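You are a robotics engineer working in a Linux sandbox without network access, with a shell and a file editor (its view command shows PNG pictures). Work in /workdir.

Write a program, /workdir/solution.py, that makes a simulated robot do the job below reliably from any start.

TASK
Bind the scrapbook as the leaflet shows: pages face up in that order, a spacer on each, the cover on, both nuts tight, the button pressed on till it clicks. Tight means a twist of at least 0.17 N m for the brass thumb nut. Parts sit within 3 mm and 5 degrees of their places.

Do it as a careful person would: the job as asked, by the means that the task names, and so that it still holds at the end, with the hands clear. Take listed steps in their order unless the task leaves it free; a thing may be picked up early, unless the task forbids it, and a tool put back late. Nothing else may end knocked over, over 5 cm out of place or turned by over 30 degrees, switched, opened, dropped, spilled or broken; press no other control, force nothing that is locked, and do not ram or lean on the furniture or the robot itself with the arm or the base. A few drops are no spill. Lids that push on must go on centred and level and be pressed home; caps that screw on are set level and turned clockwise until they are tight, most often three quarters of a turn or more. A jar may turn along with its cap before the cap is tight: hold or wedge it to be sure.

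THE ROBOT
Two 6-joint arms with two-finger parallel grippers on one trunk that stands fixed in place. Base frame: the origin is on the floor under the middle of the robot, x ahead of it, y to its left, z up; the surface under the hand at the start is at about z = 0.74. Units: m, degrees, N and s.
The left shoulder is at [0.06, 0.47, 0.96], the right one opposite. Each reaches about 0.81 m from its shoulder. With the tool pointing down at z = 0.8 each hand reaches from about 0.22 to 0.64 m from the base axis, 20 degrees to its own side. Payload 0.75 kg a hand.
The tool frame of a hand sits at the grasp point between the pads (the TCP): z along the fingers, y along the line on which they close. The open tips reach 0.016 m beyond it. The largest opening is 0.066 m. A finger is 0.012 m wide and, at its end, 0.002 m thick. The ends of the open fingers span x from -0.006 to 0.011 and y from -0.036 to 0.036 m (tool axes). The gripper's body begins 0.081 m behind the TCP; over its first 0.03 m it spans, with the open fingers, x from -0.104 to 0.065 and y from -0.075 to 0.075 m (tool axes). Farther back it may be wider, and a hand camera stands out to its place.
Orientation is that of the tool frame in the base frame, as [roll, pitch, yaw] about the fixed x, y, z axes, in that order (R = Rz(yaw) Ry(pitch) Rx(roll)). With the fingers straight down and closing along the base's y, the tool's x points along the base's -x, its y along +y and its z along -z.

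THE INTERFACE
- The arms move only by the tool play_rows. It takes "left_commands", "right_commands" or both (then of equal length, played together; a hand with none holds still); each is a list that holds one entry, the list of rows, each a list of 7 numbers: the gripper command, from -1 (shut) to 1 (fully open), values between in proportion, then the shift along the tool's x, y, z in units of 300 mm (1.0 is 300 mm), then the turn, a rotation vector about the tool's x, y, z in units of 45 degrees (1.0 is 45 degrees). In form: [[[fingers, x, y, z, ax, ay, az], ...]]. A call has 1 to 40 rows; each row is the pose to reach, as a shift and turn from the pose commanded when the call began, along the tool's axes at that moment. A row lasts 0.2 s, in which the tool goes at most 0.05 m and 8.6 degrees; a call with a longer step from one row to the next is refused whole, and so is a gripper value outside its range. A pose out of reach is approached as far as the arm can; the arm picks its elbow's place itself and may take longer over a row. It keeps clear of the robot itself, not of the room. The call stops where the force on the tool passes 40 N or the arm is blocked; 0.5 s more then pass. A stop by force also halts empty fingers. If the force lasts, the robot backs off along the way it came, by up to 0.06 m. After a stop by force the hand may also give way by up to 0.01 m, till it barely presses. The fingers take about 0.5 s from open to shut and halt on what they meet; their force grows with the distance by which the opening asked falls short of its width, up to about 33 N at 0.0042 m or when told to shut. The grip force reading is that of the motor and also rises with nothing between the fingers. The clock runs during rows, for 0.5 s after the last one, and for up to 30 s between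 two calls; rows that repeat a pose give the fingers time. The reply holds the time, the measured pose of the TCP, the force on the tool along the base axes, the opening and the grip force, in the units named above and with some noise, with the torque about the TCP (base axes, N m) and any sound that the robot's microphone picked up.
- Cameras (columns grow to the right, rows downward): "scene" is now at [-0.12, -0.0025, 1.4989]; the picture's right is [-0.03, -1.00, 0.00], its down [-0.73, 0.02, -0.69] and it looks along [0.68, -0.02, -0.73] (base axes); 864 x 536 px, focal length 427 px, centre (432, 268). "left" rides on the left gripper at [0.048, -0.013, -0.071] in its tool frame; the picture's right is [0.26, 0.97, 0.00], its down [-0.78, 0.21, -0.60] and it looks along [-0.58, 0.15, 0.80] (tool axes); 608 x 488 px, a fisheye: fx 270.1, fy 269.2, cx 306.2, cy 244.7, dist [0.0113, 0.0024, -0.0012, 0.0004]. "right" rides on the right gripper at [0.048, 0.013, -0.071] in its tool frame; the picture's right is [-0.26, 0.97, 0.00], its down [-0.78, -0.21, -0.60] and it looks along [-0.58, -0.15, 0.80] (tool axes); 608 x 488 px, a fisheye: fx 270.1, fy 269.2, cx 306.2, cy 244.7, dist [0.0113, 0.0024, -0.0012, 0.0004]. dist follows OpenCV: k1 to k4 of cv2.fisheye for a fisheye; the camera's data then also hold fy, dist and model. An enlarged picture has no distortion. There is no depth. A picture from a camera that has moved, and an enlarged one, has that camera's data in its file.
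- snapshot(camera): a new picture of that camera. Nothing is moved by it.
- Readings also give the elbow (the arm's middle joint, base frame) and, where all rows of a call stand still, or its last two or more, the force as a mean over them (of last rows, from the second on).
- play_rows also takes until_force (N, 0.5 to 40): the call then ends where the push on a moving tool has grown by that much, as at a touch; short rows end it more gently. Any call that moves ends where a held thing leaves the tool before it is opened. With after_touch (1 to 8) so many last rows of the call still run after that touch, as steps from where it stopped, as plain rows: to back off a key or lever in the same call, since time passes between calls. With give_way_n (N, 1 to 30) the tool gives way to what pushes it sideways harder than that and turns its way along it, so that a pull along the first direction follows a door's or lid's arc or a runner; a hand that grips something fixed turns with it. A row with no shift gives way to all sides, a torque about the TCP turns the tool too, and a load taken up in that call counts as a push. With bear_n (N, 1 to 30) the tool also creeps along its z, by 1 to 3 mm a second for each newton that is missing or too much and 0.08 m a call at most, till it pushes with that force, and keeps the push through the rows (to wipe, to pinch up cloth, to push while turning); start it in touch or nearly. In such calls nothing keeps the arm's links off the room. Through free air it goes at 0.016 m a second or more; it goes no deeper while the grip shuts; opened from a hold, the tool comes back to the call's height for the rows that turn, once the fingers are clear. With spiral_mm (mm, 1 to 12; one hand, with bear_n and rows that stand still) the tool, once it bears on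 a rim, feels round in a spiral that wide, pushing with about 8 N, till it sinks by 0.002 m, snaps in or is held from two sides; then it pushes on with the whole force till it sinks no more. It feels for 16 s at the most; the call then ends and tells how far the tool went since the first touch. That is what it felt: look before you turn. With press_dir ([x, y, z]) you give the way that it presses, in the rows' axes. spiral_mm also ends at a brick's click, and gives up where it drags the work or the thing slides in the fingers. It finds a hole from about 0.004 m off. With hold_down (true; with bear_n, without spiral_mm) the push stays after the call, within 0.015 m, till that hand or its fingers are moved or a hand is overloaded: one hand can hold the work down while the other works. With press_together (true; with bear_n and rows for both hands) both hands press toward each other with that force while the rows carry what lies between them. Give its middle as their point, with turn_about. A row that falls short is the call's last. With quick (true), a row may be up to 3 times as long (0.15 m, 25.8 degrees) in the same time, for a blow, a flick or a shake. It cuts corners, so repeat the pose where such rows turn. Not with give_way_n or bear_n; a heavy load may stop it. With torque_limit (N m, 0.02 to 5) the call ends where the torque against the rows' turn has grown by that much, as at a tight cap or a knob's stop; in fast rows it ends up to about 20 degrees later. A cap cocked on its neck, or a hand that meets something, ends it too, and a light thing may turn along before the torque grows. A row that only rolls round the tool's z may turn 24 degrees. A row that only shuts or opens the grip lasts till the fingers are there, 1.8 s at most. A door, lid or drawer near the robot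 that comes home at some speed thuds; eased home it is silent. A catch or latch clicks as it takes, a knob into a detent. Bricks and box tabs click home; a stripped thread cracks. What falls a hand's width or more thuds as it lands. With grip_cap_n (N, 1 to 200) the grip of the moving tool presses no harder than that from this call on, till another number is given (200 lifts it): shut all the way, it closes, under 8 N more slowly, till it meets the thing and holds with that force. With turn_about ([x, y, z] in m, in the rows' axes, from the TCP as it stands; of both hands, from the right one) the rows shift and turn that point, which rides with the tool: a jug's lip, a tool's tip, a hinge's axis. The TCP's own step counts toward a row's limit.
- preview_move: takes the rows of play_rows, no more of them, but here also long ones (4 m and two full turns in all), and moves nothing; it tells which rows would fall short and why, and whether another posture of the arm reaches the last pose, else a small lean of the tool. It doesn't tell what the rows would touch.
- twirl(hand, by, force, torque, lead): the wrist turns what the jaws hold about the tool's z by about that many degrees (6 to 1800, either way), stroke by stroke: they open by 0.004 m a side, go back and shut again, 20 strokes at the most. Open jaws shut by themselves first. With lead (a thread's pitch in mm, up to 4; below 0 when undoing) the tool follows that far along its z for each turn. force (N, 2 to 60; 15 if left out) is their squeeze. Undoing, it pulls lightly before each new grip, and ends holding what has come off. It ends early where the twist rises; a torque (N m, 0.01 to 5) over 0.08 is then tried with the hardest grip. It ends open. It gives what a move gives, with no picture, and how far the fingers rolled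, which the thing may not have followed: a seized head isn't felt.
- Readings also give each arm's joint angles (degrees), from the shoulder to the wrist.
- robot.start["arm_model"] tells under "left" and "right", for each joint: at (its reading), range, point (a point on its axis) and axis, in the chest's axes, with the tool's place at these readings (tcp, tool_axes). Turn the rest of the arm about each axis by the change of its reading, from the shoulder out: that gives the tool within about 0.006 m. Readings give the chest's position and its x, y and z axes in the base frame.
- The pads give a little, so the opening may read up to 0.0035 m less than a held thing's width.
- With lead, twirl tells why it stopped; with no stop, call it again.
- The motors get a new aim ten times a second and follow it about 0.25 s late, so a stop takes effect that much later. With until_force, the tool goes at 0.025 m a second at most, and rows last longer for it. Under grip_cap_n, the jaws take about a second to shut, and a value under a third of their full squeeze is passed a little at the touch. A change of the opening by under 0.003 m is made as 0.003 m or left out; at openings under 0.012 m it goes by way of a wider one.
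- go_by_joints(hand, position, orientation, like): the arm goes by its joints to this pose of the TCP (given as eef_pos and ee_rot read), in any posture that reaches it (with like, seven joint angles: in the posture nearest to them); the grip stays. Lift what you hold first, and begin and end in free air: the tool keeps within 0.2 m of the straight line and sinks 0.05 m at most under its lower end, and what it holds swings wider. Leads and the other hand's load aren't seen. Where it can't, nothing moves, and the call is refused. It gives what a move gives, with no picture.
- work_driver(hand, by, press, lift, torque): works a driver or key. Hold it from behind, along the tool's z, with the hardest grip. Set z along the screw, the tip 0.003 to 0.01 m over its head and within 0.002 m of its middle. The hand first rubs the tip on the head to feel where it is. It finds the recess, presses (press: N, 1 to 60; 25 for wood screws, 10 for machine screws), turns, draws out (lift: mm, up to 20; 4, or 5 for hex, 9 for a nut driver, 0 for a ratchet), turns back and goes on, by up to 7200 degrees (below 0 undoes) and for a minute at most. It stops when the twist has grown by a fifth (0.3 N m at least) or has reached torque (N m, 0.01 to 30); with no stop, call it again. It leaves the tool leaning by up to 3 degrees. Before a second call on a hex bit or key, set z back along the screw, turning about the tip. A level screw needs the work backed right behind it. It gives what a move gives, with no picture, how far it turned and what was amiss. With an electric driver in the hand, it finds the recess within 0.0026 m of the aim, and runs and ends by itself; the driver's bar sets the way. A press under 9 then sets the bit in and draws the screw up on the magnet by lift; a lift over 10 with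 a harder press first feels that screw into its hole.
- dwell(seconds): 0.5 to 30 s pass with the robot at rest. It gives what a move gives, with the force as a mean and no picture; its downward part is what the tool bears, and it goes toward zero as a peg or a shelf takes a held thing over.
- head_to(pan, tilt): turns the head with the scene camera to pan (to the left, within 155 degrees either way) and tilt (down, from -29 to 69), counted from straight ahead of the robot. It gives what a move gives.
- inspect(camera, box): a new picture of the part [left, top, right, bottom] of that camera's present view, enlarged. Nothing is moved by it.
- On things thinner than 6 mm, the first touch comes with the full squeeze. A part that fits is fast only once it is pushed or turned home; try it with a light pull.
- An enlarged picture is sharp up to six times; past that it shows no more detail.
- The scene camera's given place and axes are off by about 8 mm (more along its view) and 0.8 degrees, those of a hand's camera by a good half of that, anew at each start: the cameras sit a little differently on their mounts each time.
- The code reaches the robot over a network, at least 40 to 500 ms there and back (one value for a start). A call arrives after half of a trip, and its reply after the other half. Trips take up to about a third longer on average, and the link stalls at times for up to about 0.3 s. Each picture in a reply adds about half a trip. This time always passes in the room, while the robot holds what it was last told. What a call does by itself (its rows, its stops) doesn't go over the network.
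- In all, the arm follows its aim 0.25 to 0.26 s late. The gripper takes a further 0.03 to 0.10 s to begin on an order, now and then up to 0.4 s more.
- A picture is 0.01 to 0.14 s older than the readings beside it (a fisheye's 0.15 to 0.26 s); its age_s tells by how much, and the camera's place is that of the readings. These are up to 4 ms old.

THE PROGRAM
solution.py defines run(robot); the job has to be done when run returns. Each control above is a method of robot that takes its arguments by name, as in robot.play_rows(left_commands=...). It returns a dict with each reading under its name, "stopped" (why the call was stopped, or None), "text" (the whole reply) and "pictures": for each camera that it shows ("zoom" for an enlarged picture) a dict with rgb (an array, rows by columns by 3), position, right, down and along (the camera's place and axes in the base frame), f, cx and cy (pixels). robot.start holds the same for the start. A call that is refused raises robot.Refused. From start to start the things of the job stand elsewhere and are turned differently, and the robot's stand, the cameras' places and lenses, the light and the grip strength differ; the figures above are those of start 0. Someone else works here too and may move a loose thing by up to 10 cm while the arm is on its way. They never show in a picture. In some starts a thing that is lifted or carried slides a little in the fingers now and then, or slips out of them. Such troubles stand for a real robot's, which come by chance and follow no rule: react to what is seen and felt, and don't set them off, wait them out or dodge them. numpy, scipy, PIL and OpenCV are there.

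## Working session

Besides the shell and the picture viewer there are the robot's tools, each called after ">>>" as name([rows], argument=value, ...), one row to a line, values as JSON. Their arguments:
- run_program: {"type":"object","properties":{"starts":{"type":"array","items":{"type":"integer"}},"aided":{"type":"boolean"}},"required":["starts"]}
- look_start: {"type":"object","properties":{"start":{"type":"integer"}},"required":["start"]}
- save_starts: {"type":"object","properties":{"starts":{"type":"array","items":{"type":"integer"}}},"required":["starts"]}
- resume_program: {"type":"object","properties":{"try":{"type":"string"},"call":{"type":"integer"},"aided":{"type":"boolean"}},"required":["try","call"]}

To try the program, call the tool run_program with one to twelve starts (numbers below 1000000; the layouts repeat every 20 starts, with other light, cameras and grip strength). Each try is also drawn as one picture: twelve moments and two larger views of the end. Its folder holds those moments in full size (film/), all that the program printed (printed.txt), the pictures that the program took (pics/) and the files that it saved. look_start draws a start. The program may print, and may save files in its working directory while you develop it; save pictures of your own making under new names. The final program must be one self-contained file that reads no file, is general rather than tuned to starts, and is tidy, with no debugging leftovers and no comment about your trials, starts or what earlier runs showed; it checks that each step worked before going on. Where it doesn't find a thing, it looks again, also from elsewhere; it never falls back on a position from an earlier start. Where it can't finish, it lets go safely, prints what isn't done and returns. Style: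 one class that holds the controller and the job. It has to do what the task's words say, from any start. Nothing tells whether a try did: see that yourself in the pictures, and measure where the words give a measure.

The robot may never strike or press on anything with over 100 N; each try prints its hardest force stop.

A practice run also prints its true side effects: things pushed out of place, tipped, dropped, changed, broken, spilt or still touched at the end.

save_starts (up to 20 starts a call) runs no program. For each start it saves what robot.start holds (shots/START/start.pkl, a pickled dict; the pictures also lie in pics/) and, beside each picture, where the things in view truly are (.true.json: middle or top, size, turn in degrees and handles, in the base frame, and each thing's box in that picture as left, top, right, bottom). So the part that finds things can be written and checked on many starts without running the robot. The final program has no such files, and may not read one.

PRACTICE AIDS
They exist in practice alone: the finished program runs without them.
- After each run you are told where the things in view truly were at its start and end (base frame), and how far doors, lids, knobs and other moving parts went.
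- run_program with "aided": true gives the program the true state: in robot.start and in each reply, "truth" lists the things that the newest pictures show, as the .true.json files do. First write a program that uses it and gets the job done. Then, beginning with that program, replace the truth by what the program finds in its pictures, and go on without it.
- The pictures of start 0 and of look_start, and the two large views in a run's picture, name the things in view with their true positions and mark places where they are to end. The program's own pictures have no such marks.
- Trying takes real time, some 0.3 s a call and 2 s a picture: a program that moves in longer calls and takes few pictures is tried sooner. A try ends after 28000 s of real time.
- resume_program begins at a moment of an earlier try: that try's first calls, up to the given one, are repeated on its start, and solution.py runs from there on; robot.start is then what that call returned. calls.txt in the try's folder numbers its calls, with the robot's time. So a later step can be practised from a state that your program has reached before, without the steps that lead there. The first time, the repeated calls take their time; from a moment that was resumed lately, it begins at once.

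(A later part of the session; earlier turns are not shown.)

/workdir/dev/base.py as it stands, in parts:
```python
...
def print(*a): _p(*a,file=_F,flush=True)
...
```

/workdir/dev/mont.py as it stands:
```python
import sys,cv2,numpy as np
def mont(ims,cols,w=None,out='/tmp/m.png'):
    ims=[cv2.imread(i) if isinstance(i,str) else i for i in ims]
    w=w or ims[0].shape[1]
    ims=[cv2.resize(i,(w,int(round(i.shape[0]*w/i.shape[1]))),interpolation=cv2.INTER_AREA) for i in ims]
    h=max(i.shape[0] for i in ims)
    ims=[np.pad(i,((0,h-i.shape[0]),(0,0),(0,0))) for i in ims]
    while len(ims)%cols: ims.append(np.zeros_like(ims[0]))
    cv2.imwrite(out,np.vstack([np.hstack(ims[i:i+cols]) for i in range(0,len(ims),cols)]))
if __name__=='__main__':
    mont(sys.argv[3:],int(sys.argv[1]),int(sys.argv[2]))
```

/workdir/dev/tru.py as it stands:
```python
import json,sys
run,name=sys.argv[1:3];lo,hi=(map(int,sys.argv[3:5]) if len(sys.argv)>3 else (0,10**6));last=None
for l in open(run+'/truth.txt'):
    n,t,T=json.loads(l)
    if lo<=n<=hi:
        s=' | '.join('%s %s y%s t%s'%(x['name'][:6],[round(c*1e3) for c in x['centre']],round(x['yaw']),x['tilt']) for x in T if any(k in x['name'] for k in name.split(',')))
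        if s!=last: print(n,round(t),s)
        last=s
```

```bash
cd /workdir; cat src/45_finish.py src/50_run.py; cat dev/mk.py dev/f2.py dev/g1.py dev/hooks.py
```

```text
    # ------------------------------------------------------------ the nuts and the button

    def straddle(self, seat, pad, depth):
        """Brings the left hand's fingers round the nut on its post, that far from the wrist's axis and below its seat."""
        arm = self.left
        heading = np.arctan2(*(seat[:2, 3] - arm.base[:2, 3])[::-1])
        goal = hand_down(seat[:3, 3] + (0, 0, TIP - depth), heading + 30 * DEG) @ pose((-pad, 0, 0))
        self.come_over(arm, goal)
        arm.opening = LOOSE
        self.settle(arm, shifted(goal, z=0.028))
        self.lower(arm, goal)
        self.trace('straddle', arm, goal)

    def run_down(self):
        """Spins the nut between the fingers down its thread, stroke by stroke, till it bears on the cover."""
        arm, parts = self.left, np.linspace(0, 1, 15)
        for _ in range(10):
            turn = min(arm.q[5] + ROLL, 2 * ROLL)
            forth = [(0, 0.002, turn * part) for part in (0, *parts, 1)]
            back = [(LOOSE, 0, turn - 2 * ROLL * part) for part in parts]
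            rows = [[2 * opening / OPEN - 1, *map(float, np.array([0, 0, push, 0, 0, roll]) / ROW)] for opening, push, roll in forth + back]
            self.note(self.robot.play_rows(left_commands=[rows], torque_limit=0.15))
            self.trace('stroke', self.tool(arm)[:3, 3] * 1e3, arm.q[5] / DEG, arm.force, arm.gap * 1e3)
            arm.aim = arm.read if self.reply['stopped'] else arm.aim @ pose(turn=(0, 0, turn - 2 * ROLL))
            if self.reply['stopped']:
                break
        self.let_go(arm, LOOSE)

    def tighten(self):
        """Turns the nut between the fingers on in small steps. Gives the twist of each, less the wrist's own friction."""
        arm, pad = self.left, pose((PAD / 2, 0, 0))

        def twist_after(turn):
            self.play((arm, [(arm.aim @ turn, 1)]), hold=1)
            return -np.dot(self.reply['left_moment'], arm.read[:3, 2])
        friction = np.mean([twist_after(pose(turn=(0, 0, 3 * DEG))) for _ in range(3)])
        self.set_grip(arm, 0)
        twists = [0.0]
        while len(twists) < 20 and twists[-1] < FIRM and arm.gap > NUT[0] - 0.006:
            twists.append(twist_after(pad @ pose(turn=(0, 0, 4 * DEG)) @ inverse(pad)) - friction)
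        self.trace('tighten', friction * 1e3, np.array(twists) * 1e3)
        self.let_go(arm, LOOSE)
        return twists

    def make_tight(self, seat):
        """Tightens the nut over that seat, running it down while it turns easily. True if it was tight from the outset."""
        for attempt in range(7):
            self.straddle(seat, 0.75 * PAD, KNURL)
            twists = self.tighten()
            if max(twists[-FACET:]) > TIGHT:
                return attempt == 0 and max(twists[:FACET]) > TIGHT
            self.straddle(seat, NUT_PAD, 0.005)
            self.run_down()
        raise Unfinished('a nut does not get tight')

    def screw_on(self):
        """Screws a nut onto each post. As each presses the stack together under the other, both are tried till they hold."""
        seats = [self.book @ pose((SPINE, y, self.stack + NUT[1])) for y in (-HOLE_OFFSET, HOLE_OFFSET)]
        for seat in seats:
            self.bring('nut', turned(seat), POST_TOP - self.stack, 0.006)
            self.wanted['nut'] -= 1
            if not self.left.load:
                self.straddle(seat, NUT_PAD, 0.005)
            self.run_down()
            self.make_tight(seat)
            if not self.in_place('nut', seat):
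                self.faults.append('a nut is tight but is not seen to sit on the cover')
        if not any(all([self.make_tight(seat) for seat in seats]) for _ in range(4)):
            self.faults.append('the nuts do not stay tight')

    def find_stud(self):
        """The pose of the stud's top. The cover has some play on the posts."""
        arm, cover = self.left, self.book @ pose((0, 0, self.stack))
        self.come_over(arm, hand_down(carry(cover, STUD) - (0, 0, 0.025)))
        self.play((arm, []))
        view = self.hand_view(arm)
        found = fit(view, MODELS['cover'], cover, spread_of(1.5, 1, 0.5, 1))
        self.trace('sight', view, 'cover', cover, found)
        stud = (found.at if found.share > 0.55 else cover) @ pose(STUD)
        found = fit(view, MODELS['stud'], stud, spread_of(0.7, 0.3, 0.1, 0), 100)
        self.trace('sight', view, 'stud', stud, found)
        return pose((found.at if found.share > 0.55 else stud)[:3, 3])

    def clicked(self):
        return 'snap' in self.heard or 'click' in self.heard

    def press_down(self):
        """Presses straight down with the left hand till something clicks, or as hard as is safe."""
        arm, start = self.left, self.tool(self.left)
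        for _ in range(20):
            steer = np.clip(0.7 * self.miss(arm, start, (0, 0, TIP))[0][:2], -0.0015, 0.0015)
            if self.clicked() or arm.force[2] > 33 or not self.play((arm, [(shifted(arm.aim, *steer, -0.003), 0.003)]), hold=1):
                break
            self.trace('press', arm, start, (0, 0, TIP))
        self.play((arm, [(self.aim_at(arm, arm.q), 0.006)]), hold=0)

    def press_button(self):
        """Sets the button on its stud and presses it home. One that does not click is taken off and set anew."""
        arm, self.heard = self.left, ''
        for _ in range(3):
            if arm.load:
                self.lay_down(arm, arm.load.source)
            seat = self.bring('button', turned(shifted(self.find_stud(), z=BUTTON[1] - STUD[2])), STUD[2], 0.005)
            if not arm.load:
                self.straddle(seat, PAD, 0.005)
                self.set_grip(arm, 0)
            self.press_down()
            if self.clicked() or not arm.load:
                break
        self.let_go(arm, BUTTON[0] + 0.010)
        self.wanted['button'] -= 1
        if not self.clicked():
            self.faults.append('the button does not click')
        elif not self.in_place('button', seat):
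            self.faults.append('the button clicked but is not seen to sit on the cover')

    # ------------------------------------------------------------ the job

    def prepare(self):
        """Looks everything over and slides the board to where the left hand reaches the posts from straight above."""
        self.park(self.left, self.right)
        self.aim_head()
        view = self.survey()
        self.home = self.board[:2, 3].copy()
        self.order = self.read_leaflet(view)
        self.risers = [inverse(self.board) @ at for name in SHEETS for at in self.parts[name]]
        self.calibrate_arms()
        self.gather()
        self.slide_board(0, max(self.home[0] - 0.045, shoulder(self.left)[0] + 0.375))
        self.slide_board(1, 0.15)
        self.locate_book()

    def assemble(self):
        for page in self.order:
            self.stack_up(page)
            self.stack_up('spacer')
        self.stack_up('cover')
        self.screw_on()
        self.press_button()

    def clear_up(self):
        """Lays down what a hand still holds and slides the board back to where it was."""
        for arm in self.arms.values():
            if arm.load:
                self.lay_down(arm, arm.load.source)
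        if self.home is not None:
            self.park(self.left, self.right)
            for axis in (1, 0):
                self.slide_board(axis, self.home[axis])

    def attempt(self, *stages):
        try:
            for stage in stages:
                stage()
        except (Unfinished, self.robot.Refused) as trouble:
            self.faults.append(str(trouble))

    def bind(self):
        self.attempt(self.prepare, self.assemble)
        self.attempt(self.clear_up)
        self.attempt(lambda: self.park(self.left, self.right))
        missing = [f'{count} {NAMES[kind]}' for kind, count in self.wanted.items() if count]
        self.faults += ['not fitted: ' + ', '.join(missing)] * bool(missing)
        print('Not done: ' + '; '.join(self.faults) + '.' if self.faults else 'The scrapbook is bound.')


def run(robot):
    Scrapbook(robot).bind()
import sys,glob,pickle,zlib,base64
from types import SimpleNamespace
s=''.join(open(f).read() for f in sorted(glob.glob('/workdir/src/*.py')))
if len(sys.argv)>1:
    s+=open('/workdir/dev/hooks.py').read()
    st=None
    if len(sys.argv)>2:
        n,d=pickle.load(open(sys.argv[2],'rb'))
        if d.get('scene') is not None: d['scene'].rgb=d['scene'].colour=d['scene'].clear=None
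        st=base64.b64encode(zlib.compress(pickle.dumps((n,d)))).decode();print('resume at call',n)
    s+='STATE=%r\n'%st+open(sys.argv[1]).read()
open('/workdir/solution.py','w').write(s);compile(s,'s','exec')
def run(robot):
    j=Dev(Wrap(robot));j.bind();j.mark('end');log(j.faults)
import os,hashlib
def nuts_truth(j): return sorted([x for x in j.robot.truth if 'nut' in x['name'] and x['centre'][2]>.8],key=lambda x:x['centre'][0])
class Audit(Dev):
    def probe(j,i,seat,plan):
        arm,pad=j.left,pose((PAD/2,0,0));j.straddle(seat,.75*PAD,KNURL)
        def tw(turn):
            j.play((arm,[(arm.aim@turn,1)]),hold=1);return -np.dot(j.reply['left_moment'],arm.read[:3,2])
        fr=np.mean([tw(pose(turn=(0,0,np.sign(plan[0])*3*DEG))) for _ in range(3)]);j.set_grip(arm,0);log('PROBE',i,'friction %.3f'%fr,'grip',j.reply['left_grip_force'])
        for n in plan:
            for _ in range(abs(n)):
                t=tw(pad@pose(turn=(0,0,np.sign(n)*4*DEG))@inverse(pad));N=nuts_truth(j)
                log('P',j.robot.n,i,np.sign(n),'%.0f'%(t*1e3),'q %.1f'%(arm.q[5]/DEG),'yaw',[x['yaw'] for x in N],'gap %.1f'%(arm.gap*1e3),'F',arm.force,'M',np.array(j.reply['left_moment'])*1e3,j.tool(arm)[:3,3]*1e3)
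        j.let_go(arm,LOOSE)
    def press_button(j):
        Dev.press_button(j)
        seats=[j.book@pose((SPINE,y,j.stack+NUT[1])) for y in(-HOLE_OFFSET,HOLE_OFFSET)]
        j.probe(1,seats[1],[15]);j.probe(0,seats[0],[-25,35]);j.probe(1,seats[1],[-25,35])
    def clear_up(j): pass
class Dropper(Wrap):
    drop=None
    def play_rows(s,**kw):
        if s.drop:
            hand,row,w=s.drop;s.drop=None;rows=kw[hand+'_commands'][0];row=min(row,len(rows)-2)
            for r in rows[row:row+4]: r[0]=2*min(w+.008,OPEN)/OPEN-1
            log('DROP row',row,'of',len(rows))
        return Wrap.__getattr__(s,'play_rows')(**kw)
class Drops(Dev):
    def looks(j,kind):
        v=j.survey();views={'scene':v};T=j.robot.truth
        for arm,y in((j.left,.26),(j.left,.10)):
            j.come_over(arm,hand_down((.42,y*arm.side,.88)));j.play((arm,[]));views['%s%.2f'%(arm.hand,y)]=j.hand_view(arm)
        for v in views.values(): v.rgb=v.rgb.round().astype(np.uint8);v.colour=None
        pickle.dump(dict(views=views,kind=kind,truth=T,board=j.board,book=j.book,stack=j.stack,wanted=dict(j.wanted),state={k:x for k,x in state_of(j).items() if k!='scene'}),open('drop%03d.pkl'%j.robot.n,'wb'))
    def drop_one(j,kind):
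        top=j.book@pose((0,0,j.stack))
        seats={'spacer':[top@flat((SPINE,0,.004),y) for y in(-np.pi/2,np.pi/2)],'nut':turned(top@pose((SPINE,.03,.013))),'button':turned(top@pose((.01,-.026,.01)))}.get(kind,[top])
        if not j.parts[kind]: log('none',kind);return
        try: seat=j.fetch(kind,seats)
        except Unfinished as e: log('EXC',e);return
        arm=j.left;j.robot.drop=('left',int(RNG.integers(4,15)),WIDTHS[kind]);n=j.robot.n;src=arm.load.source[:3,3]
        j.travel(arm,j.carrying(arm,shifted(seat,z=POST_TOP-j.stack+.045))[0]);arm.load=None
        j.park(j.left);log('DROPPED',n,kind,src*1e3,[(np.array(x['centre'])*1e3,x['tilt']) for x in j.robot.truth if kind in x['name'] and 'back' not in x['name'] and ('button' in x['name'])==(kind=='button')]);j.looks(kind)
    def assemble(j):
        depth=int(RNG.integers(1,4))
        for page in j.order[:depth]: j.stack_up(page);j.stack_up('spacer')
        for kind in ['nut','spacer','button','nut','spacer','button','nut']+[*j.order[depth:],'cover']*2:
            if time.time()-T0<2900 or 1: j.drop_one(kind)
            if j.robot.t>1500: break
    def clear_up(j): pass
def run(robot):
    global RNG,T0
    T0=time.time();h=int(hashlib.md5(robot.start['pictures']['scene']['rgb'].tobytes()).hexdigest(),16);RNG=np.random.default_rng(h%10**9)
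    board=[x for x in robot.start['truth'] if 'board' in x['name']][0]['centre']
    drops=board[0]<.46
    j=(Drops if drops else Audit)(Dropper(robot));log('mode',type(j).__name__);j.bind();j.mark('end');log(j.faults)


import pickle,base64,zlib,traceback,time
np.set_printoptions(precision=1,suppress=True,linewidth=200)
import json
OUT=open('out.txt','w');TRU=open('truth.txt','w')
def log(*a): print(*a,file=OUT,flush=True)
class Wrap:
    def __init__(s,r): s.r=r;s.start=r.start;s.Refused=r.Refused;s.n=0;s.truth=r.start.get('truth');s.t=0
    def __getattr__(s,k):
        f=getattr(s.r,k)
        def g(**kw):
            rep=f(**kw);s.n+=1;s.t=rep.get('t',s.t)
            if rep.get('truth'): s.truth=rep['truth'];print(json.dumps([s.n,s.t,s.truth]),file=TRU,flush=True)
            if rep.get('heard'): log('  HEARD',s.n,rep['heard'])
            if rep.get('stopped'): log('  STOP',s.n,k,rep['stopped'])
            return rep
        return g
def state_of(j): return {k:v for k,v in vars(j).items() if k not in('robot','reply')}
def save(j,name): pickle.dump((j.robot.n,state_of(j)),open(name+'.ckpt','wb'));log('checkpoint',name,j.robot.n,'t',j.robot.t)
def restore(j,text):
    n,st=pickle.loads(zlib.decompress(base64.b64decode(text)));vars(j).update(st);j.robot.n=n
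    if j.scene is not None: j.scene.clear=np.ones((536,864),np.uint8)
def show(j,arm,tag=''):
    t=j.tool(arm);log(tag,arm.hand[0],'tool',t[:3,3]*1e3,'aim-read',(arm.aim[:3,3]-arm.read[:3,3])*1e3,'tilt',t[:2,2]/DEG,'F',arm.force,'gap %.1f'%(arm.gap*1e3))
def resumed(robot,cls=None):
    cls=cls or Dev;j=cls.__new__(cls);j.robot=Wrap(robot);j.reply=robot.start;restore(j,STATE);return j
def drawn(view,items,scale=1):
    im=np.ascontiguousarray(view.rgb[...,::-1].astype(np.uint8));im[view.clear==0]=im[view.clear==0]*.75+np.array([40,0,0])
    for m,at in items:
        p,n=visible_edges(view,m,at)
        if len(p):
            for u in project(view,carry(at,p)): cv2.circle(im,tuple(np.rint(u*16).astype(int).tolist()),10,(255,255,0),-1,cv2.LINE_AA,4)
    return im
class Dev(Scrapbook):
    def attempt(j,*stages):
        try:
            for st in stages: st()
        except Exception as e: j.faults.append(str(e));log('EXC',j.robot.n,traceback.format_exc()[-700:] if type(e) is not Unfinished else e)
    def mark(j,name): save(j,name);log('wall',time.strftime('%H:%M:%S',time.gmtime()))
    def stack_up(j,k): Scrapbook.stack_up(j,k);j.mark('s%02d'%round(j.stack*1e3))
    def calibrate_arms(j):
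        j.mark('begin');Scrapbook.calibrate_arms(j)
        for a in j.arms.values(): log('calib',a.hand,'%.2f'%getattr(a,'residue',-1),len(a.sightings),a.errors[:6]/DEG,a.errors[6:9]*1e3,a.errors[12:15]*1e3)
        j.mark('cal')
    def gather(j): Scrapbook.gather(j);j.mark('gathered')
    def locate_book(j): Scrapbook.locate_book(j);j.mark('book')
    def screw_on(j): Scrapbook.screw_on(j);j.mark('nuts')
    def press_button(j): Scrapbook.press_button(j);j.mark('button')
    def trace(j,tag,*a):
        n=j.robot.n
        if tag=='survey':
            cv2.imwrite('d%03d_survey.jpg'%n,drawn(a[0],[(MODELS['board'],j.board)]+[(MODELS[k],at) for k,v in j.parts.items() for at in v]))
            log(n,'survey t %.0f'%j.robot.t,j.board[:2,3]*1e3,'%.1f'%(yaw_of(j.board)/DEG),''.join(k[:2]+str(len(v))+' ' for k,v in j.parts.items()))
        elif tag in('sight','held','posts','SLID'):
            view,kind,at,f=a;m=MODELS[kind] if isinstance(kind,str) else kind;name=kind if isinstance(kind,str) else ''
            cv2.imwrite('d%03d_%s%s.jpg'%(n,tag,name),drawn(view,[(m,f.at)]),[cv2.IMWRITE_JPEG_QUALITY,92])
            pickle.dump((dict(frame=view.frame,clear=view.clear,focal=view.focal,centre=view.centre,dist=view.dist),m,at),open('d%03d_%s%s.pkl'%(n,tag,name),'wb')) if KEEP else None
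            log(n,' ',tag,name,'sh %.2f n %d'%(f.share,f.count),'at',f.at[:3,3]*1e3,'d',(f.at[:3,3]-at[:3,3])*1e3,twist_of(pose(turn=f.at[:3,:3]@at[:3,:3].T))[3:]/DEG)
        elif isinstance(a[0],Record):
            arm=a[0];sh,tu=j.miss(arm,a[1],a[2] if len(a)>2 else (0,0,0))
            log(n,' ',tag,arm.hand[0],'miss',sh*1e3,tu/DEG,'' if tag not in('push','draw') else (arm.aim[:3,3]-arm.read[:3,3])*1e3,'F',arm.force.round(),'gap %.1f D %.0f'%(arm.gap*1e3,stretch(arm,j.tool(arm))*1e3))
        else: log(n,' ',tag,*a)
KEEP=False
```

```bash
cd /workdir; ls runs | tail -30; cat dev/nutz.py dev/nutseq.py; nproc
```

```text
034_start61
034_start65
034_start69
034_start75
034_start77
035_start62
035_start63
035_start64
035_start66
035_start67
035_start68
035_start70
035_start72
035_start73
035_start74
035_start78
035_start80
036_start81
036_start84
036_start85
036_start86
036_start87
036_start88
036_start89
036_start91
036_start95
036_start96
036_start97
036_start99
037_start89
import sys,json
for run in sys.argv[1:]:
    seq={0:[],1:[]}
    for l in open(run+'/truth.txt'):
        n,t,T=json.loads(l)
        B=[x for x in T if 'back cover' in x['name']]
        if not B: continue
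        for x in T:
            if 'nut' in x['name'] and .81<x['centre'][2]<.8235 and x['tilt']<5:
                i=int(x['centre'][0]>B[0]['centre'][0]);z=round((x['centre'][2]+x['foot_top_z'][1]-.0065)*500-800,2)
                s=seq[i]
                if s and s[-1][0]==z: s[-1][2]=x['yaw'];s[-1][4]=n
                else: s.append([z,x['yaw'],x['yaw'],n,n])
    print(run)
    for i in(0,1): print('  ',('near','far ')[i],' '.join('%.2f[%.0f..%.0f #%d-%d]'%tuple(s) for s in seq[i][-7:]))
import sys,json,re,bisect
for run in sys.argv[1:]:
    TR=[json.loads(l) for l in open(run+'/truth.txt')];N=[t[0] for t in TR]
    def st(n):
        T=TR[max(0,bisect.bisect_right(N,n)-1)][2]
        C=[x for x in T if 'front cover' in x['name']]
        return ' '.join('%.0f/%.2f'%(x['yaw'],(x['centre'][2]+x['foot_top_z'][1]-.0065)*500-800) for x in sorted([x for x in T if 'nut' in x['name'] and x['centre'][2]>.81],key=lambda x:x['centre'][0]))+' cover %s'%([round(v*1e3) for v in C[0]['centre']+C[0]['foot_top_z']]+[C[0]['yaw']] if C else '')
    print(run);L=open(run+'/out.txt').read().split('\n');prev=None
    for i,l in enumerate(L):
        m=re.match(r'(\d+)\s+(tighten|stroke)(.*)',l)
        if m and (m[2]=='tighten' or 'stroke' not in L[i+1]+L[i+2]):
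            print('  ',m[1],m[2],st(int(m[1])),re.sub(r'\.\d?','',re.sub(r'\s+',' ',m[3][m[3].index('['):])) if m[2]=='tighten' else '')
        if 'HEARD' in l and int(l.split()[1])>560: print(l[:100])
2
```

```bash
cd /workdir; grep -E "stroke|tighten|straddle|STOP|threaded" runs/036_start89/out.txt | tail -60 | cut -c1-220; python3 dev/nutseq.py runs/036_start89
```

```text
127   threaded l miss [0.2 0.5 1. ] [-0.2 -0.2 -0.1]  F [-0.  0.  2.] gap 53.1 D 530
160   threaded l miss [0.3 0.4 0.5] [-0.6 -0.1 -0.1]  F [-0. -0.  3.] gap 18.9 D 484
192   threaded l miss [ 0.3  0.2 -0.4] [-0.2  0.4  0.1]  F [ 1. -1.  2.] gap 39.7 D 535
223   threaded l miss [-0.3  0.3  0.3] [-0.3  0.4  0.2]  F [1. 0. 4.] gap 18.9 D 435
255   threaded l miss [-0.6  0.8  0.2] [-0.3 -0.  -0.2]  F [1. 0. 2.] gap 46.8 D 566
314   threaded l miss [0.4 0.6 0.3] [ 0.2 -0.3 -0.3]  F [1. 0. 2.] gap 18.9 D 486
366   threaded l miss [-0.3  0.3 -0.3] [0.2 0.  0. ]  F [ 2. -1.  2.] gap 32.8 D 523
419   threaded l miss [-0.6  0.6 -0.1] [-0.6 -0.2  0.1]  F [ 2. -0.  3.] gap 18.9 D 530
450   threaded l miss [-0.2  0.7  0.3] [-0.3  0.  -0.1]  F [ 0. -2.  2.] gap 37.6 D 566
501   threaded l miss [0.4 0.6 1.5] [ 0.2 -0.3 -0.2]  F [0. 1. 3.] gap 18.9 D 526
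554   threaded l miss [-0.   0.5 -0.2] [ 0.2 -0.3  0. ]  F [-0.  0.  2.] gap 50.8 D 515
611   threaded l miss [-0.1 -0.1 -0.1] [ 0.   0.1 -0.2]  F [0. 2. 7.] gap 22.3 D 499
613   stroke [469.9 212.4 833.6] 164.83049563819523 [ 2.5 -1.2  0.6] 34.2
614   stroke [468.5 212.6 832.4] 164.8073920455665 [-2.6  0.8  1.1] 34.2
615   stroke [468.6 213.  831.8] 164.9761098205007 [-2.7  1.2  0.3] 34.4
616   stroke [467.6 212.  831.4] 165.08770253874593 [ 0.7 -0.9  0.3] 34.2
617   stroke [467.7 212.9 830.7] 165.19192851786744 [-1.3  1.2  1.3] 34.2
618   stroke [468.3 212.  830.8] 165.10510848271417 [-0.4  0.5  0.7] 34.2
619   stroke [468.  212.1 830.1] 165.24406772997605 [-0.6 -0.4 -0.9] 34.2
  STOP 620 play_rows stopped in row 5 (left hand): the torque grew by the amount asked; the commanded pose is now the measured one
620   stroke [469.6 213.  830.1] 123.91414908080442 [-0.2 -0.1 -0.3] 22.5
630   straddle l miss [0.1 0.  0.1] [-0.5 -0.2 -0.1]  F [ 1. -1.  2.] gap 34.0 D 501
640   tighten 5.546294204113573 [  0.  264.6 224.8 173.3 151.7 224.4 354.2]
665   threaded l miss [-0.2 -0.2 -0.4] [0.4 0.1 0.1]  F [ 2. -1.  5.] gap 22.7 D 551
667   stroke [530.  211.1 832. ] 164.63652152335496 [ 0.6 -0.4  1.2] 33.6
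668   stroke [529.2 211.9 831.1] 164.8742277320413 [-0.4  0.1  1.6] 34.4
669   stroke [529.8 211.3 830.2] 165.10806530646775 [-3.8  2.2  1.1] 34.2
670   stroke [528.9 210.5 829.8] 165.08457075579102 [ 2.5 -1.   0.8] 34.2
  STOP 671 play_rows stopped in row 14 (left hand): the torque grew by the amount asked; the commanded pose is now the measured one
671   stroke [530.2 211.8 829.5] -96.19011512561083 [-4.3  1.6 -2. ] 22.3
679   straddle l miss [-0.   0.5  0.4] [-0.1 -0.1  0.1]  F [0. 0. 3.] gap 34.0 D 553
702   tighten 6.814906217758647 [  0.   24.8  16.7  71.8  55.7  83.5  55.8  62.2  53.2  53.1  99.   54.9  88.3 113.9  28.4  70.2  87.9  95.4 122.8 145.8]
709   straddle l miss [-0.5 -0.2  0.4] [-0.   0.1  0.2]  F [ 2. -1.  2.] gap 34.0 D 551
710   stroke [529.  211.7 831.5] 164.9753277451623 [-1.6  0.6  1.1] 33.6
711   stroke [529. 212. 830.] 164.83067987962733 [-5.3  2.9 -0.2] 33.6
  STOP 712 play_rows stopped in row 18 (left hand): the torque grew by the amount asked; the commanded pose is now the measured one
712   stroke [530.9 214.6 829.4] -159.92745442827965 [-5.8  3.8 -0.5] 34.2
720   straddle l miss [-0.3  0.3  0.9] [-0.1 -0.1  0.1]  F [0. 0. 3.] gap 34.0 D 553
725   tighten 14.426185283096318 [  0.  288.4]
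737   straddle l miss [-0.3 -0.2  0. ] [-0.1  0.2 -0. ]  F [ 1. -1.  3.] gap 34.0 D 499
749   tighten -11.499913459241032 [  0.  174.8 215.2 245.7 231.8 141.7 153.8 222.4 273.9]
756   straddle l miss [-0.1  0.1  0.6] [ 0.  -0.2 -0. ]  F [ 2. -1.  3.] gap 34.0 D 553
761   tighten -10.650552246018579 [  0.  301.7]
791   threaded l miss [-0.9 -0.2  0.7] [ 0.  -0.1  0.3]  F [ 1. -1.  4.] gap 25.0 D 539
805   straddle l miss [-0.2  0.4  0. ] [0.4 0.  0.1]  F [ 2. -0.  2.] gap 34.0 D 552
834   straddle l miss [-0.   0.4  0.4] [-0.1  0.1  0.1]  F [ 1. -1.  2.] gap 34.0 D 500
905   straddle l miss [-0.4  0.6  0.6] [ 0.  -0.1 -0.2]  F [ 2. -2.  3.] gap 34.0 D 553
runs/036_start89
   620 stroke -43/19.25 cover [504, 164, 815, 810, 821, -90.0] 
   640 tighten -45/19.25 cover [504, 164, 815, 810, 821, -92.0] [ 0 264 224 173 151 224 354]
   671 stroke -42/19.25 -76/21.25 cover [504, 164, 815, 809, 821, -91.0] 
   702 tighten -43/19.25 -155/20.75 cover [504, 164, 815, 809, 821, -92.0] [ 0 24 16 71 55 83 55 62 53 53 99 54 88 113 28 70 87 95 122 145]
   712 stroke -42/19.25 97/18.75 cover [503, 163, 815, 809, 821, -91.0] 
   725 tighten -42/19.25 98/18.75 cover [504, 164, 815, 809, 821, -92.0] [ 0 288]
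   749 tighten -55/19.25 98/18.75 cover [504, 164, 815, 809, 821, -92.0] [ 0 174 215 245 231 141 153 222 273]
   761 tighten -55/19.25 97/18.75 cover [504, 164, 815, 809, 821, -92.0] [ 0 301]
  HEARD 794 snap
```

```bash
cd /workdir; cat dev/v20.py dev/dl.py dev/lib.py; ls runs/036*/drop*.pkl | wc -l; grep -h DROPPED runs/036*/out.txt | grep -vE " (nut|spacer|button) " | cut -c1-200
```

```text
"""survey on drop pictures against the truth"""
exec(open('/workdir/dev/dl.py').read())
from multiprocessing import Pool
def kind_of(n):
    for k in ('spacer','nut','button',*PAGES): 
        if k in n: return k
    return 'cover' if 'front cover' in n else None
def centre(k,at): return carry(at,(0,0,{'nut':-.0065,'button':-.005,'spacer':0}.get(k,.0025)))
def one(f):
    d=load_drop(f);j=Scrapbook.__new__(Scrapbook);vars(j).update(d['state']);v=d['views']['scene'];t0=time.process_time()
    P=j.parts_in(v);out='%s %-6s %4.1fs'%(f[14:-4],d['kind'],time.process_time()-t0);ims=[]
    tb=([x['centre'] for x in d['truth'] if 'board' in x['name']]+[j.board[:3,3]])[0];off=np.r_[j.board[:2,3]-tb[:2],0]
    for k in P:
        T=[x for x in d['truth'] if kind_of(x['name'])==k]
        for at in P[k]:
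            t=min(T,key=lambda t:np.linalg.norm(centre(k,at)-off-t['centre']));e=(centre(k,at)-off-t['centre'])*1e3
            tt=t['tilt'] if k!='spacer' else min(t['tilt'],180-t['tilt']);ye=wrapped(yaw_of(at)-t['yaw']*DEG)/DEG if k in SHEETS else 0
            bad=np.abs(e).max()>6 or abs(tilt_of(at)/DEG-tt)>8 or abs(ye)>15
            if bad or tt>3 and k==d['kind']: out+=' | %s%s %s %.0f/%d y%.0f'%('BAD ' if bad else '',k,e.round().astype(int),tilt_of(at)/DEG,tt,ye)
            if bad: ims.append(label(crop(v,at[:3,3],.12 if k in SHEETS else .06,300,[(MODELS[k],at)]),f[14:-4]+k))
        if len(P[k])<j.wanted[k]: out+=' | %s %s'%('MISSING' if k==d['kind'] else 'missing',k)
    pickle.dump(P,open('/tmp/P_%s.pkl'%f[14:-4].replace('/','_'),'wb'))
    return out,ims
if __name__=='__main__':
    F=[f for f in sorted(glob.glob('runs/036_start*/drop*.pkl')) if not sys.argv[1:] or any(a in f for a in sys.argv[1:])];I=[]
    for o,ims in Pool(2).imap(one,F): print(o,flush=True);I+=ims
    if I: sheet(I[:30],6)
exec(open('/workdir/dev/lib.py').read())
def load_drop(f):
    d=pickle.load(open(f,'rb'))
    for v in d['views'].values(): v.rgb=v.rgb.astype(np.float32);v.colour=v.rgb@CONTRAST
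    v=d['views']['scene'];v.clear[:]=0;v.clear[3:-3,3:-3]=1
    return d
def crop(v,c,r=.14,size=400,items=()):
    p=project(v,np.array([c,np.add(c,(0,r,0))]));R=np.linalg.norm(p[1]-p[0]);b=[p[0][0]-R,p[0][1]-R*.8,p[0][0]+R,p[0][1]+R*.8]
    im=draw(v,items,size/(2*R),b);return cv2.resize(im,(size,int(size*.8)))
def sheet(ims,cols,f='/tmp/m.png'):
    while len(ims)%cols: ims.append(np.zeros_like(ims[0]))
    cv2.imwrite(f,np.vstack([np.hstack(ims[i:i+cols]) for i in range(0,len(ims),cols)]))
def label(im,t): cv2.putText(im,t,(4,16),0,.55,(255,255,255),3);cv2.putText(im,t,(4,16),0,.55,(0,0,0),1);return im
import glob,pickle,sys,time
sys.path.insert(0,'/workdir/dev')
exec(compile(''.join(open(f).read() for f in sorted(glob.glob('/workdir/src/*.py'))),'src','exec'))
from mont import mont
np.set_printoptions(precision=2,suppress=True,linewidth=170)
def draw(view,items,scale=1,box=None,mask=False):
    im=np.ascontiguousarray(view.rgb[...,::-1].astype(np.uint8))
    if mask: im[view.clear==0]=im[view.clear==0]//2+np.array([90,0,0],np.uint8)
    x0,y0=0,0
    if box is not None: x0,y0=max(0,int(box[0])),max(0,int(box[1]));im=im[y0:int(box[3]),x0:int(box[2])]
    im=cv2.resize(im,None,fx=scale,fy=scale,interpolation=cv2.INTER_CUBIC)
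    for m,at in items:
        p,n=visible_edges(view,m,at)
        if len(p)==0: continue
        for u in (project(view,carry(at,p))-(x0,y0)+.5)*scale-.5: cv2.circle(im,tuple(np.rint(u*16).astype(int).tolist()),14,(255,255,0),-1,cv2.LINE_AA,4)
    return im
def truth_of(tr,name): return [t for t in tr if name in t['name']]
def mosaic(pics):
    f=pics[0]['f'];ox=[-p['cx'] for p in pics];oy=[-p['cy'] for p in pics];x0,y0=min(ox),min(oy)
    W=int(max(o-x0+p['rgb'].shape[1] for o,p in zip(ox,pics)))+1;H=int(max(o-y0+p['rgb'].shape[0] for o,p in zip(oy,pics)))+1
    c=np.zeros((H,W,3),np.uint8)
    for p,a,b in zip(pics,ox,oy):
        a,b=round(a-x0),round(b-y0);c[b:b+p['rgb'].shape[0],a:a+p['rgb'].shape[1]]=p['rgb']
    return new_view(dict(pics[0],cx=-x0,cy=-y0),camera_pose(pics[0]),c)
import json
def pic(run,n,cam='zoom'):
    d=json.load(open(f'{run}/pics/{n:03d}_{cam}.json'));d['rgb']=cv2.imread(f'{run}/pics/{n:03d}_{cam}.png')[...,::-1];return d
def from_ckpt(f):
    j=Scrapbook.__new__(Scrapbook);vars(j).update(pickle.load(open(f,'rb'))[1]);return j
def old_view(arm,run,n,gap=.066):
    p=pic(run,n,arm.hand);t=camera_pose(p)@inverse(arm.mount)
    q=posture_for(arm,t);q=solve(arm,t,q);v=new_view(p,true_camera(arm,q));hide_fingers(v,true_tool(arm,q),gap);return v,true_tool(arm,q)
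def pic_no(run,n):
    """picture number of the snapshot/inspect call n"""
    import os,re
    calls=[l.split() for l in open(run+'/calls.txt') if re.match(r'\d+ ',l)]
    shots=[int(c[0]) for c in calls if c[3] in('snapshot','inspect')]
    files=sorted({int(f.split('_')[0]) for f in os.listdir(run+'/pics')}-{0})
    return dict(zip(shots,files)).get(n),len(shots),len(files)
75
DROPPED 481 blue [349.7 492.6 761.7] [(array([440., 284., 774.]), 7)]
DROPPED 524 yellow [404.4 -32.4 753.3] [(array([402., -37., 756.]), 0)]
DROPPED 546 pink [353.4 321.8 762. ] [(array([427., 205., 798.]), 50)]
DROPPED 640 yellow [403.9 -25.9 753.4] [(array([443.,  52., 770.]), 10)]
DROPPED 721 cover [322.1  13.6 753.2] [(array([458., 122., 789.]), 11)]
DROPPED 368 red [508.6 331.  761.5] [(array([505., 337., 763.]), 0)]
DROPPED 390 blue [359.3 501.6 761.8] [(array([355., 504., 763.]), 0)]
DROPPED 456 yellow [365.2  55.3 760.8] [(array([495., 141., 772.]), 4)]
DROPPED 478 pink [359.8 331.8 761.6] [(array([497., 150., 805.]), 28)]
DROPPED 529 cover [322.6  -9.4 754.3] [(array([396.,  67., 765.]), 6)]
DROPPED 552 red [501.8 334.5 761.5] [(array([502., 324., 763.]), 0)]
DROPPED 574 blue [352.6 503.  761.5] [(array([423., 337., 765.]), 2)]
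DROPPED 634 cover [390.9  65.2 762.8] [(array([407.,  78., 775.]), 15)]
DROPPED 390 blue [379.4 508.1 761.4] [(array([442., 319., 770.]), 3)]
DROPPED 414 yellow [521.3 -21.7 761.2] [(array([490., 167., 782.]), 2)]
DROPPED 435 pink [378.2 338.9 761.8] [(array([498., 181., 791.]), 7)]
DROPPED 481 cover [337.5   5.1 754. ] [(array([323.,  24., 756.]), 0)]
DROPPED 502 blue [439.3 305.8 759.6] [(array([441., 290., 797.]), 36)]
DROPPED 564 cover [334.5  11.3 753.9] [(array([321.,  29., 756.]), 0)]
DROPPED 431 blue [358.3 493.9 761.3] [(array([390., 408., 766.]), 2)]
DROPPED 478 yellow [321.7  27.3 754.4] [(array([431., 119., 772.]), 11)]
DROPPED 561 cover [321.7  -3.2 754.5] [(array([322.,  11., 756.]), 0)]
DROPPED 624 yellow [428.5 118.3 769.9] [(array([495., 161., 782.]), 0)]
DROPPED 673 pink [358.8 323.4 761.2] [(array([390., 290., 764.]), 4)]
DROPPED 698 cover [318.9   9.4 754.5] [(array([433., 110., 778.]), 16)]
DROPPED 556 blue [386.6 477.7 761.6] [(array([391., 459., 763.]), 0)]
DROPPED 621 yellow [535.4 495.4 762.2] [(array([520., 406., 763.]), 0)]
DROPPED 643 pink [387.4 309.1 761.7] [(array([502., 155., 806.]), 28)]
DROPPED 687 cover [414.3 -44.9 754.1] [(array([438.,  34., 772.]), 16)]
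DROPPED 710 blue [396.6 458.9 762.3] [(array([385., 463., 763.]), 0)]
DROPPED 733 yellow [524.5 406.6 762. ] [(array([507., 275., 797.]), 37)]
DROPPED 796 cover [442.9  33.9 769.9] [(array([476.,  83., 789.]), 23)]
DROPPED 371 blue [365.1 499.  761.8] [(array([464., 261., 807.]), 48)]
DROPPED 414 yellow [379.8 -18.6 754.1] [(array([446., 103., 775.]), 13)]
DROPPED 436 pink [361.7 328.4 761.7] [(array([485., 160., 819.]), 37)]
DROPPED 511 cover [377.4 -60.4 753.8] [(array([437.,  69., 784.]), 24)]
```

```bash
cd /workdir; for r in 036_start96 036_start97 035_start73; do echo == $r; grep -nE "LOST|EXC|STOP|missed" runs/$r/out.txt | head -12 | cut -c1-200; done; grep -c . runs/036_start96/out.txt; grep -hE "LOST" runs/03[456]*/out.txt | cut -c1-120
```

```text
== 036_start96
101:  STOP 271 play_rows stopped in row 4 (left hand): the held thing left the tool; the commanded pose is now the measured one
103:272   LOST blue [507.1 152.4 885.7]
193:  STOP 516 play_rows stopped in row 5 (left hand): the held thing left the tool; the commanded pose is now the measured one
196:517   LOST pink [504.3 144.6 862.9]
246:EXC 557 the pink page could not be picked up
== 036_start97
31:  STOP 105 play_rows stopped in row 5 (right hand): the arm was blocked (hand on something outside); the commanded pose is now the measured one
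177:  STOP 454 play_rows stopped in row 3 (left hand): the held thing left the tool; the commanded pose is now the measured one
181:459   LOST pink [515.  141.8 836.6]
231:EXC 499 the pink page could not be picked up
== 035_start73
236:  STOP 613 play_rows stopped in row 13 (left hand): the held thing left the tool; the commanded pose is now the measured one
238:614   LOST cover [530.1 149.4 891.3]
247:  STOP 630 play_rows stopped in row 4 (left hand): the held thing left the tool; the commanded pose is now the measured one
249:631   LOST nut [341.1 415.4 833. ]
258:EXC 657 the cover is not to be seen
249
153   LOST green [504.6 143.  888.8]
512   LOST cover [363.2  -9.4 837.4]
325   LOST blue [380.1 492.8 845.7]
506   LOST cover [350.8 -19.5 837.3]
614   LOST cover [530.1 149.4 891.3]
631   LOST nut [341.1 415.4 833. ]
175   LOST red [501.3 139.4 887.8]
427   LOST yellow [304.7  51.5 840.8]
272   LOST blue [507.1 152.4 885.7]
517   LOST pink [504.3 144.6 862.9]
459   LOST pink [515.  141.8 836.6]
```

```bash
cd /workdir; sed -n 190,249p runs/036_start96/out.txt | cut -c1-170 | head -30; python3 dev/tru.py runs/036_start96 pink 510 560 | tail -4;  python3 dev/tru.py runs/036_start97 pink 450 500 | tail -3; python3 dev/tru.py runs/035_start73 "front cover" 610 660 | tail -3; ls runs/036_start96/*survey* runs/036_start97/*survey* runs/035_start73/*survey* | tr '\n' ' '
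```

```text
501   sight pink sh 1.00 n 134 at [372.2 323.1 761.5] d [ 0.3 -0.2  0.2] [-0.2  0.1 -0. ]
505   lowered l miss [ 0.7 -0.8 -0.2] [-0.4  0.3 -0.4]  F [1. 1. 3.] gap 52.6 D 361
509   held pink sh 0.98 n 113 at [498.3 160.9 865.2] d [-0.3  0.4  0.4] [-0.   0.1  0. ]
  STOP 516 play_rows stopped in row 5 (left hand): the held thing left the tool; the commanded pose is now the measured one
516   behind  of: [190.0, -160.0] chest position: [0.0, 0.0, 0.9601] chest axes: [[1.0, 0.0, 0.0], [0.0, 1.0, 0.0], [0.0, 0.0, 1.0]] head pan, tilt: [0.1, 48.0] stopped i
516   settled l miss [-0.3 -0.4 -8.6] [-0.6 -1.   0.5]  F [-5.  4. -2.] gap 0.0 D 572
517   LOST pink [504.3 144.6 862.9]
521 survey t 903 [441.7 159.1] -0.7 gr0 re0 bl0 ye0 pi1 co1 sp1 nu2 bu1 
521   choose pink [inf inf inf]
521   choose pink [inf inf]
521   choose pink [inf inf]
524 survey t 903 [441.7 159.1] -0.7 gr0 re0 bl0 ye0 pi1 co1 sp1 nu2 bu1 
524   choose pink [inf inf inf]
524   choose pink [inf inf]
524   choose pink [inf inf]
527 survey t 903 [441.7 159.1] -0.7 gr0 re0 bl0 ye0 pi1 co1 sp1 nu2 bu1 
527   choose pink [inf inf inf]
527   choose pink [inf inf]
527   choose pink [inf inf]
530 survey t 903 [441.7 159.1] -0.7 gr0 re0 bl0 ye0 pi1 co1 sp1 nu2 bu1 
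530   choose pink [inf inf inf]
530   choose pink [inf inf]
530   choose pink [inf inf]
533 survey t 903 [441.7 159.1] -0.7 gr0 re0 bl0 ye0 pi1 co1 sp1 nu2 bu1 
533   choose pink [inf inf inf]
533   choose pink [inf inf]
533   choose pink [inf inf]
536 survey t 903 [441.7 159.1] -0.7 gr0 re0 bl0 ye0 pi1 co1 sp1 nu2 bu1 
536   choose pink [inf inf inf]
536   choose pink [inf inf]
513 891 pink t [507, 155, 841] y-91 t1
514 893 pink t [509, 156, 840] y-91 t0
515 896 pink t [505, 156, 836] y-91 t1
516 898 pink t [516, 167, 816] y-90 t17
451 731 pink t [507, 160, 835] y-90 t5
452 732 pink t [507, 160, 835] y-90 t4
454 734 pink t [504, 158, 813] y-91 t15
624 1232 black  [438, 26, 781] y-103 t21
625 1234 black  [440, 22, 776] y-106 t16
627 1237 black  [440, 22, 770] y-107 t12
runs/035_start73/d006_survey.jpg runs/035_start73/d106_survey.jpg runs/035_start73/d125_survey.jpg runs/035_start73/d618_survey.jpg runs/035_start73/d635_survey.jpg runs/035_start73/d638_survey.jpg runs/035_start73/d641_survey.jpg runs/035_start73/d644_survey.jpg runs/035_start73/d647_survey.jpg runs/035_start73/d651_survey.jpg runs/035_start73/d654_survey.jpg runs/035_start73/d657_survey.jpg runs/035_start73/d678_survey.jpg runs/035_start73/d700_survey.jpg runs/035_start73/d720_survey.jpg runs/036_start96/d006_survey.jpg runs/036_start96/d090_survey.jpg runs/036_start96/d109_survey.jpg runs/036_start96/d276_survey.jpg runs/036_start96/d521_survey.jpg runs/036_start96/d524_survey.jpg runs/036_start96/d527_survey.jpg runs/036_start96/d530_survey.jpg runs/036_start96/d533_survey.jpg runs/036_start96/d536_survey.jpg runs/036_start96/d539_survey.jpg runs/036_start96/d542_survey.jpg runs/036_start96/d545_survey.jpg runs/036_start96/d548_survey.jpg runs/036_start96/d551_survey.jpg runs/036_start96/d554_survey.jpg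 runs/036_start96/d557_survey.jpg runs/036_start97/d006_survey.jpg runs/036_start97/d097_survey.jpg runs/036_start97/d117_survey.jpg runs/036_start97/d463_survey.jpg runs/036_start97/d466_survey.jpg runs/036_start97/d469_survey.jpg runs/036_start97/d472_survey.jpg runs/036_start97/d475_survey.jpg runs/036_start97/d478_survey.jpg runs/036_start97/d481_survey.jpg runs/036_start97/d484_survey.jpg runs/036_start97/d487_survey.jpg runs/036_start97/d490_survey.jpg runs/036_start97/d493_survey.jpg runs/036_start97/d496_survey.jpg runs/036_start97/d499_survey.jpg 
```

```bash
cd /workdir; python3 - <<'E'
import cv2,numpy as np
I=[]
for f in ['runs/036_start96/d521_survey.jpg','runs/036_start97/d463_survey.jpg','runs/035_start73/d618_survey.jpg']:
    im=cv2.imread(f);print(im.shape);h,w=im.shape[:2]
    I.append(cv2.resize(im[int(h*.05):int(h*.65),int(w*.25):int(w*.6)],(600,420)))
cv2.imwrite('/tmp/m.png',np.hstack(I))
E
```

```text
(536, 2592, 3)
(536, 2592, 3)
(536, 2592, 3)
```

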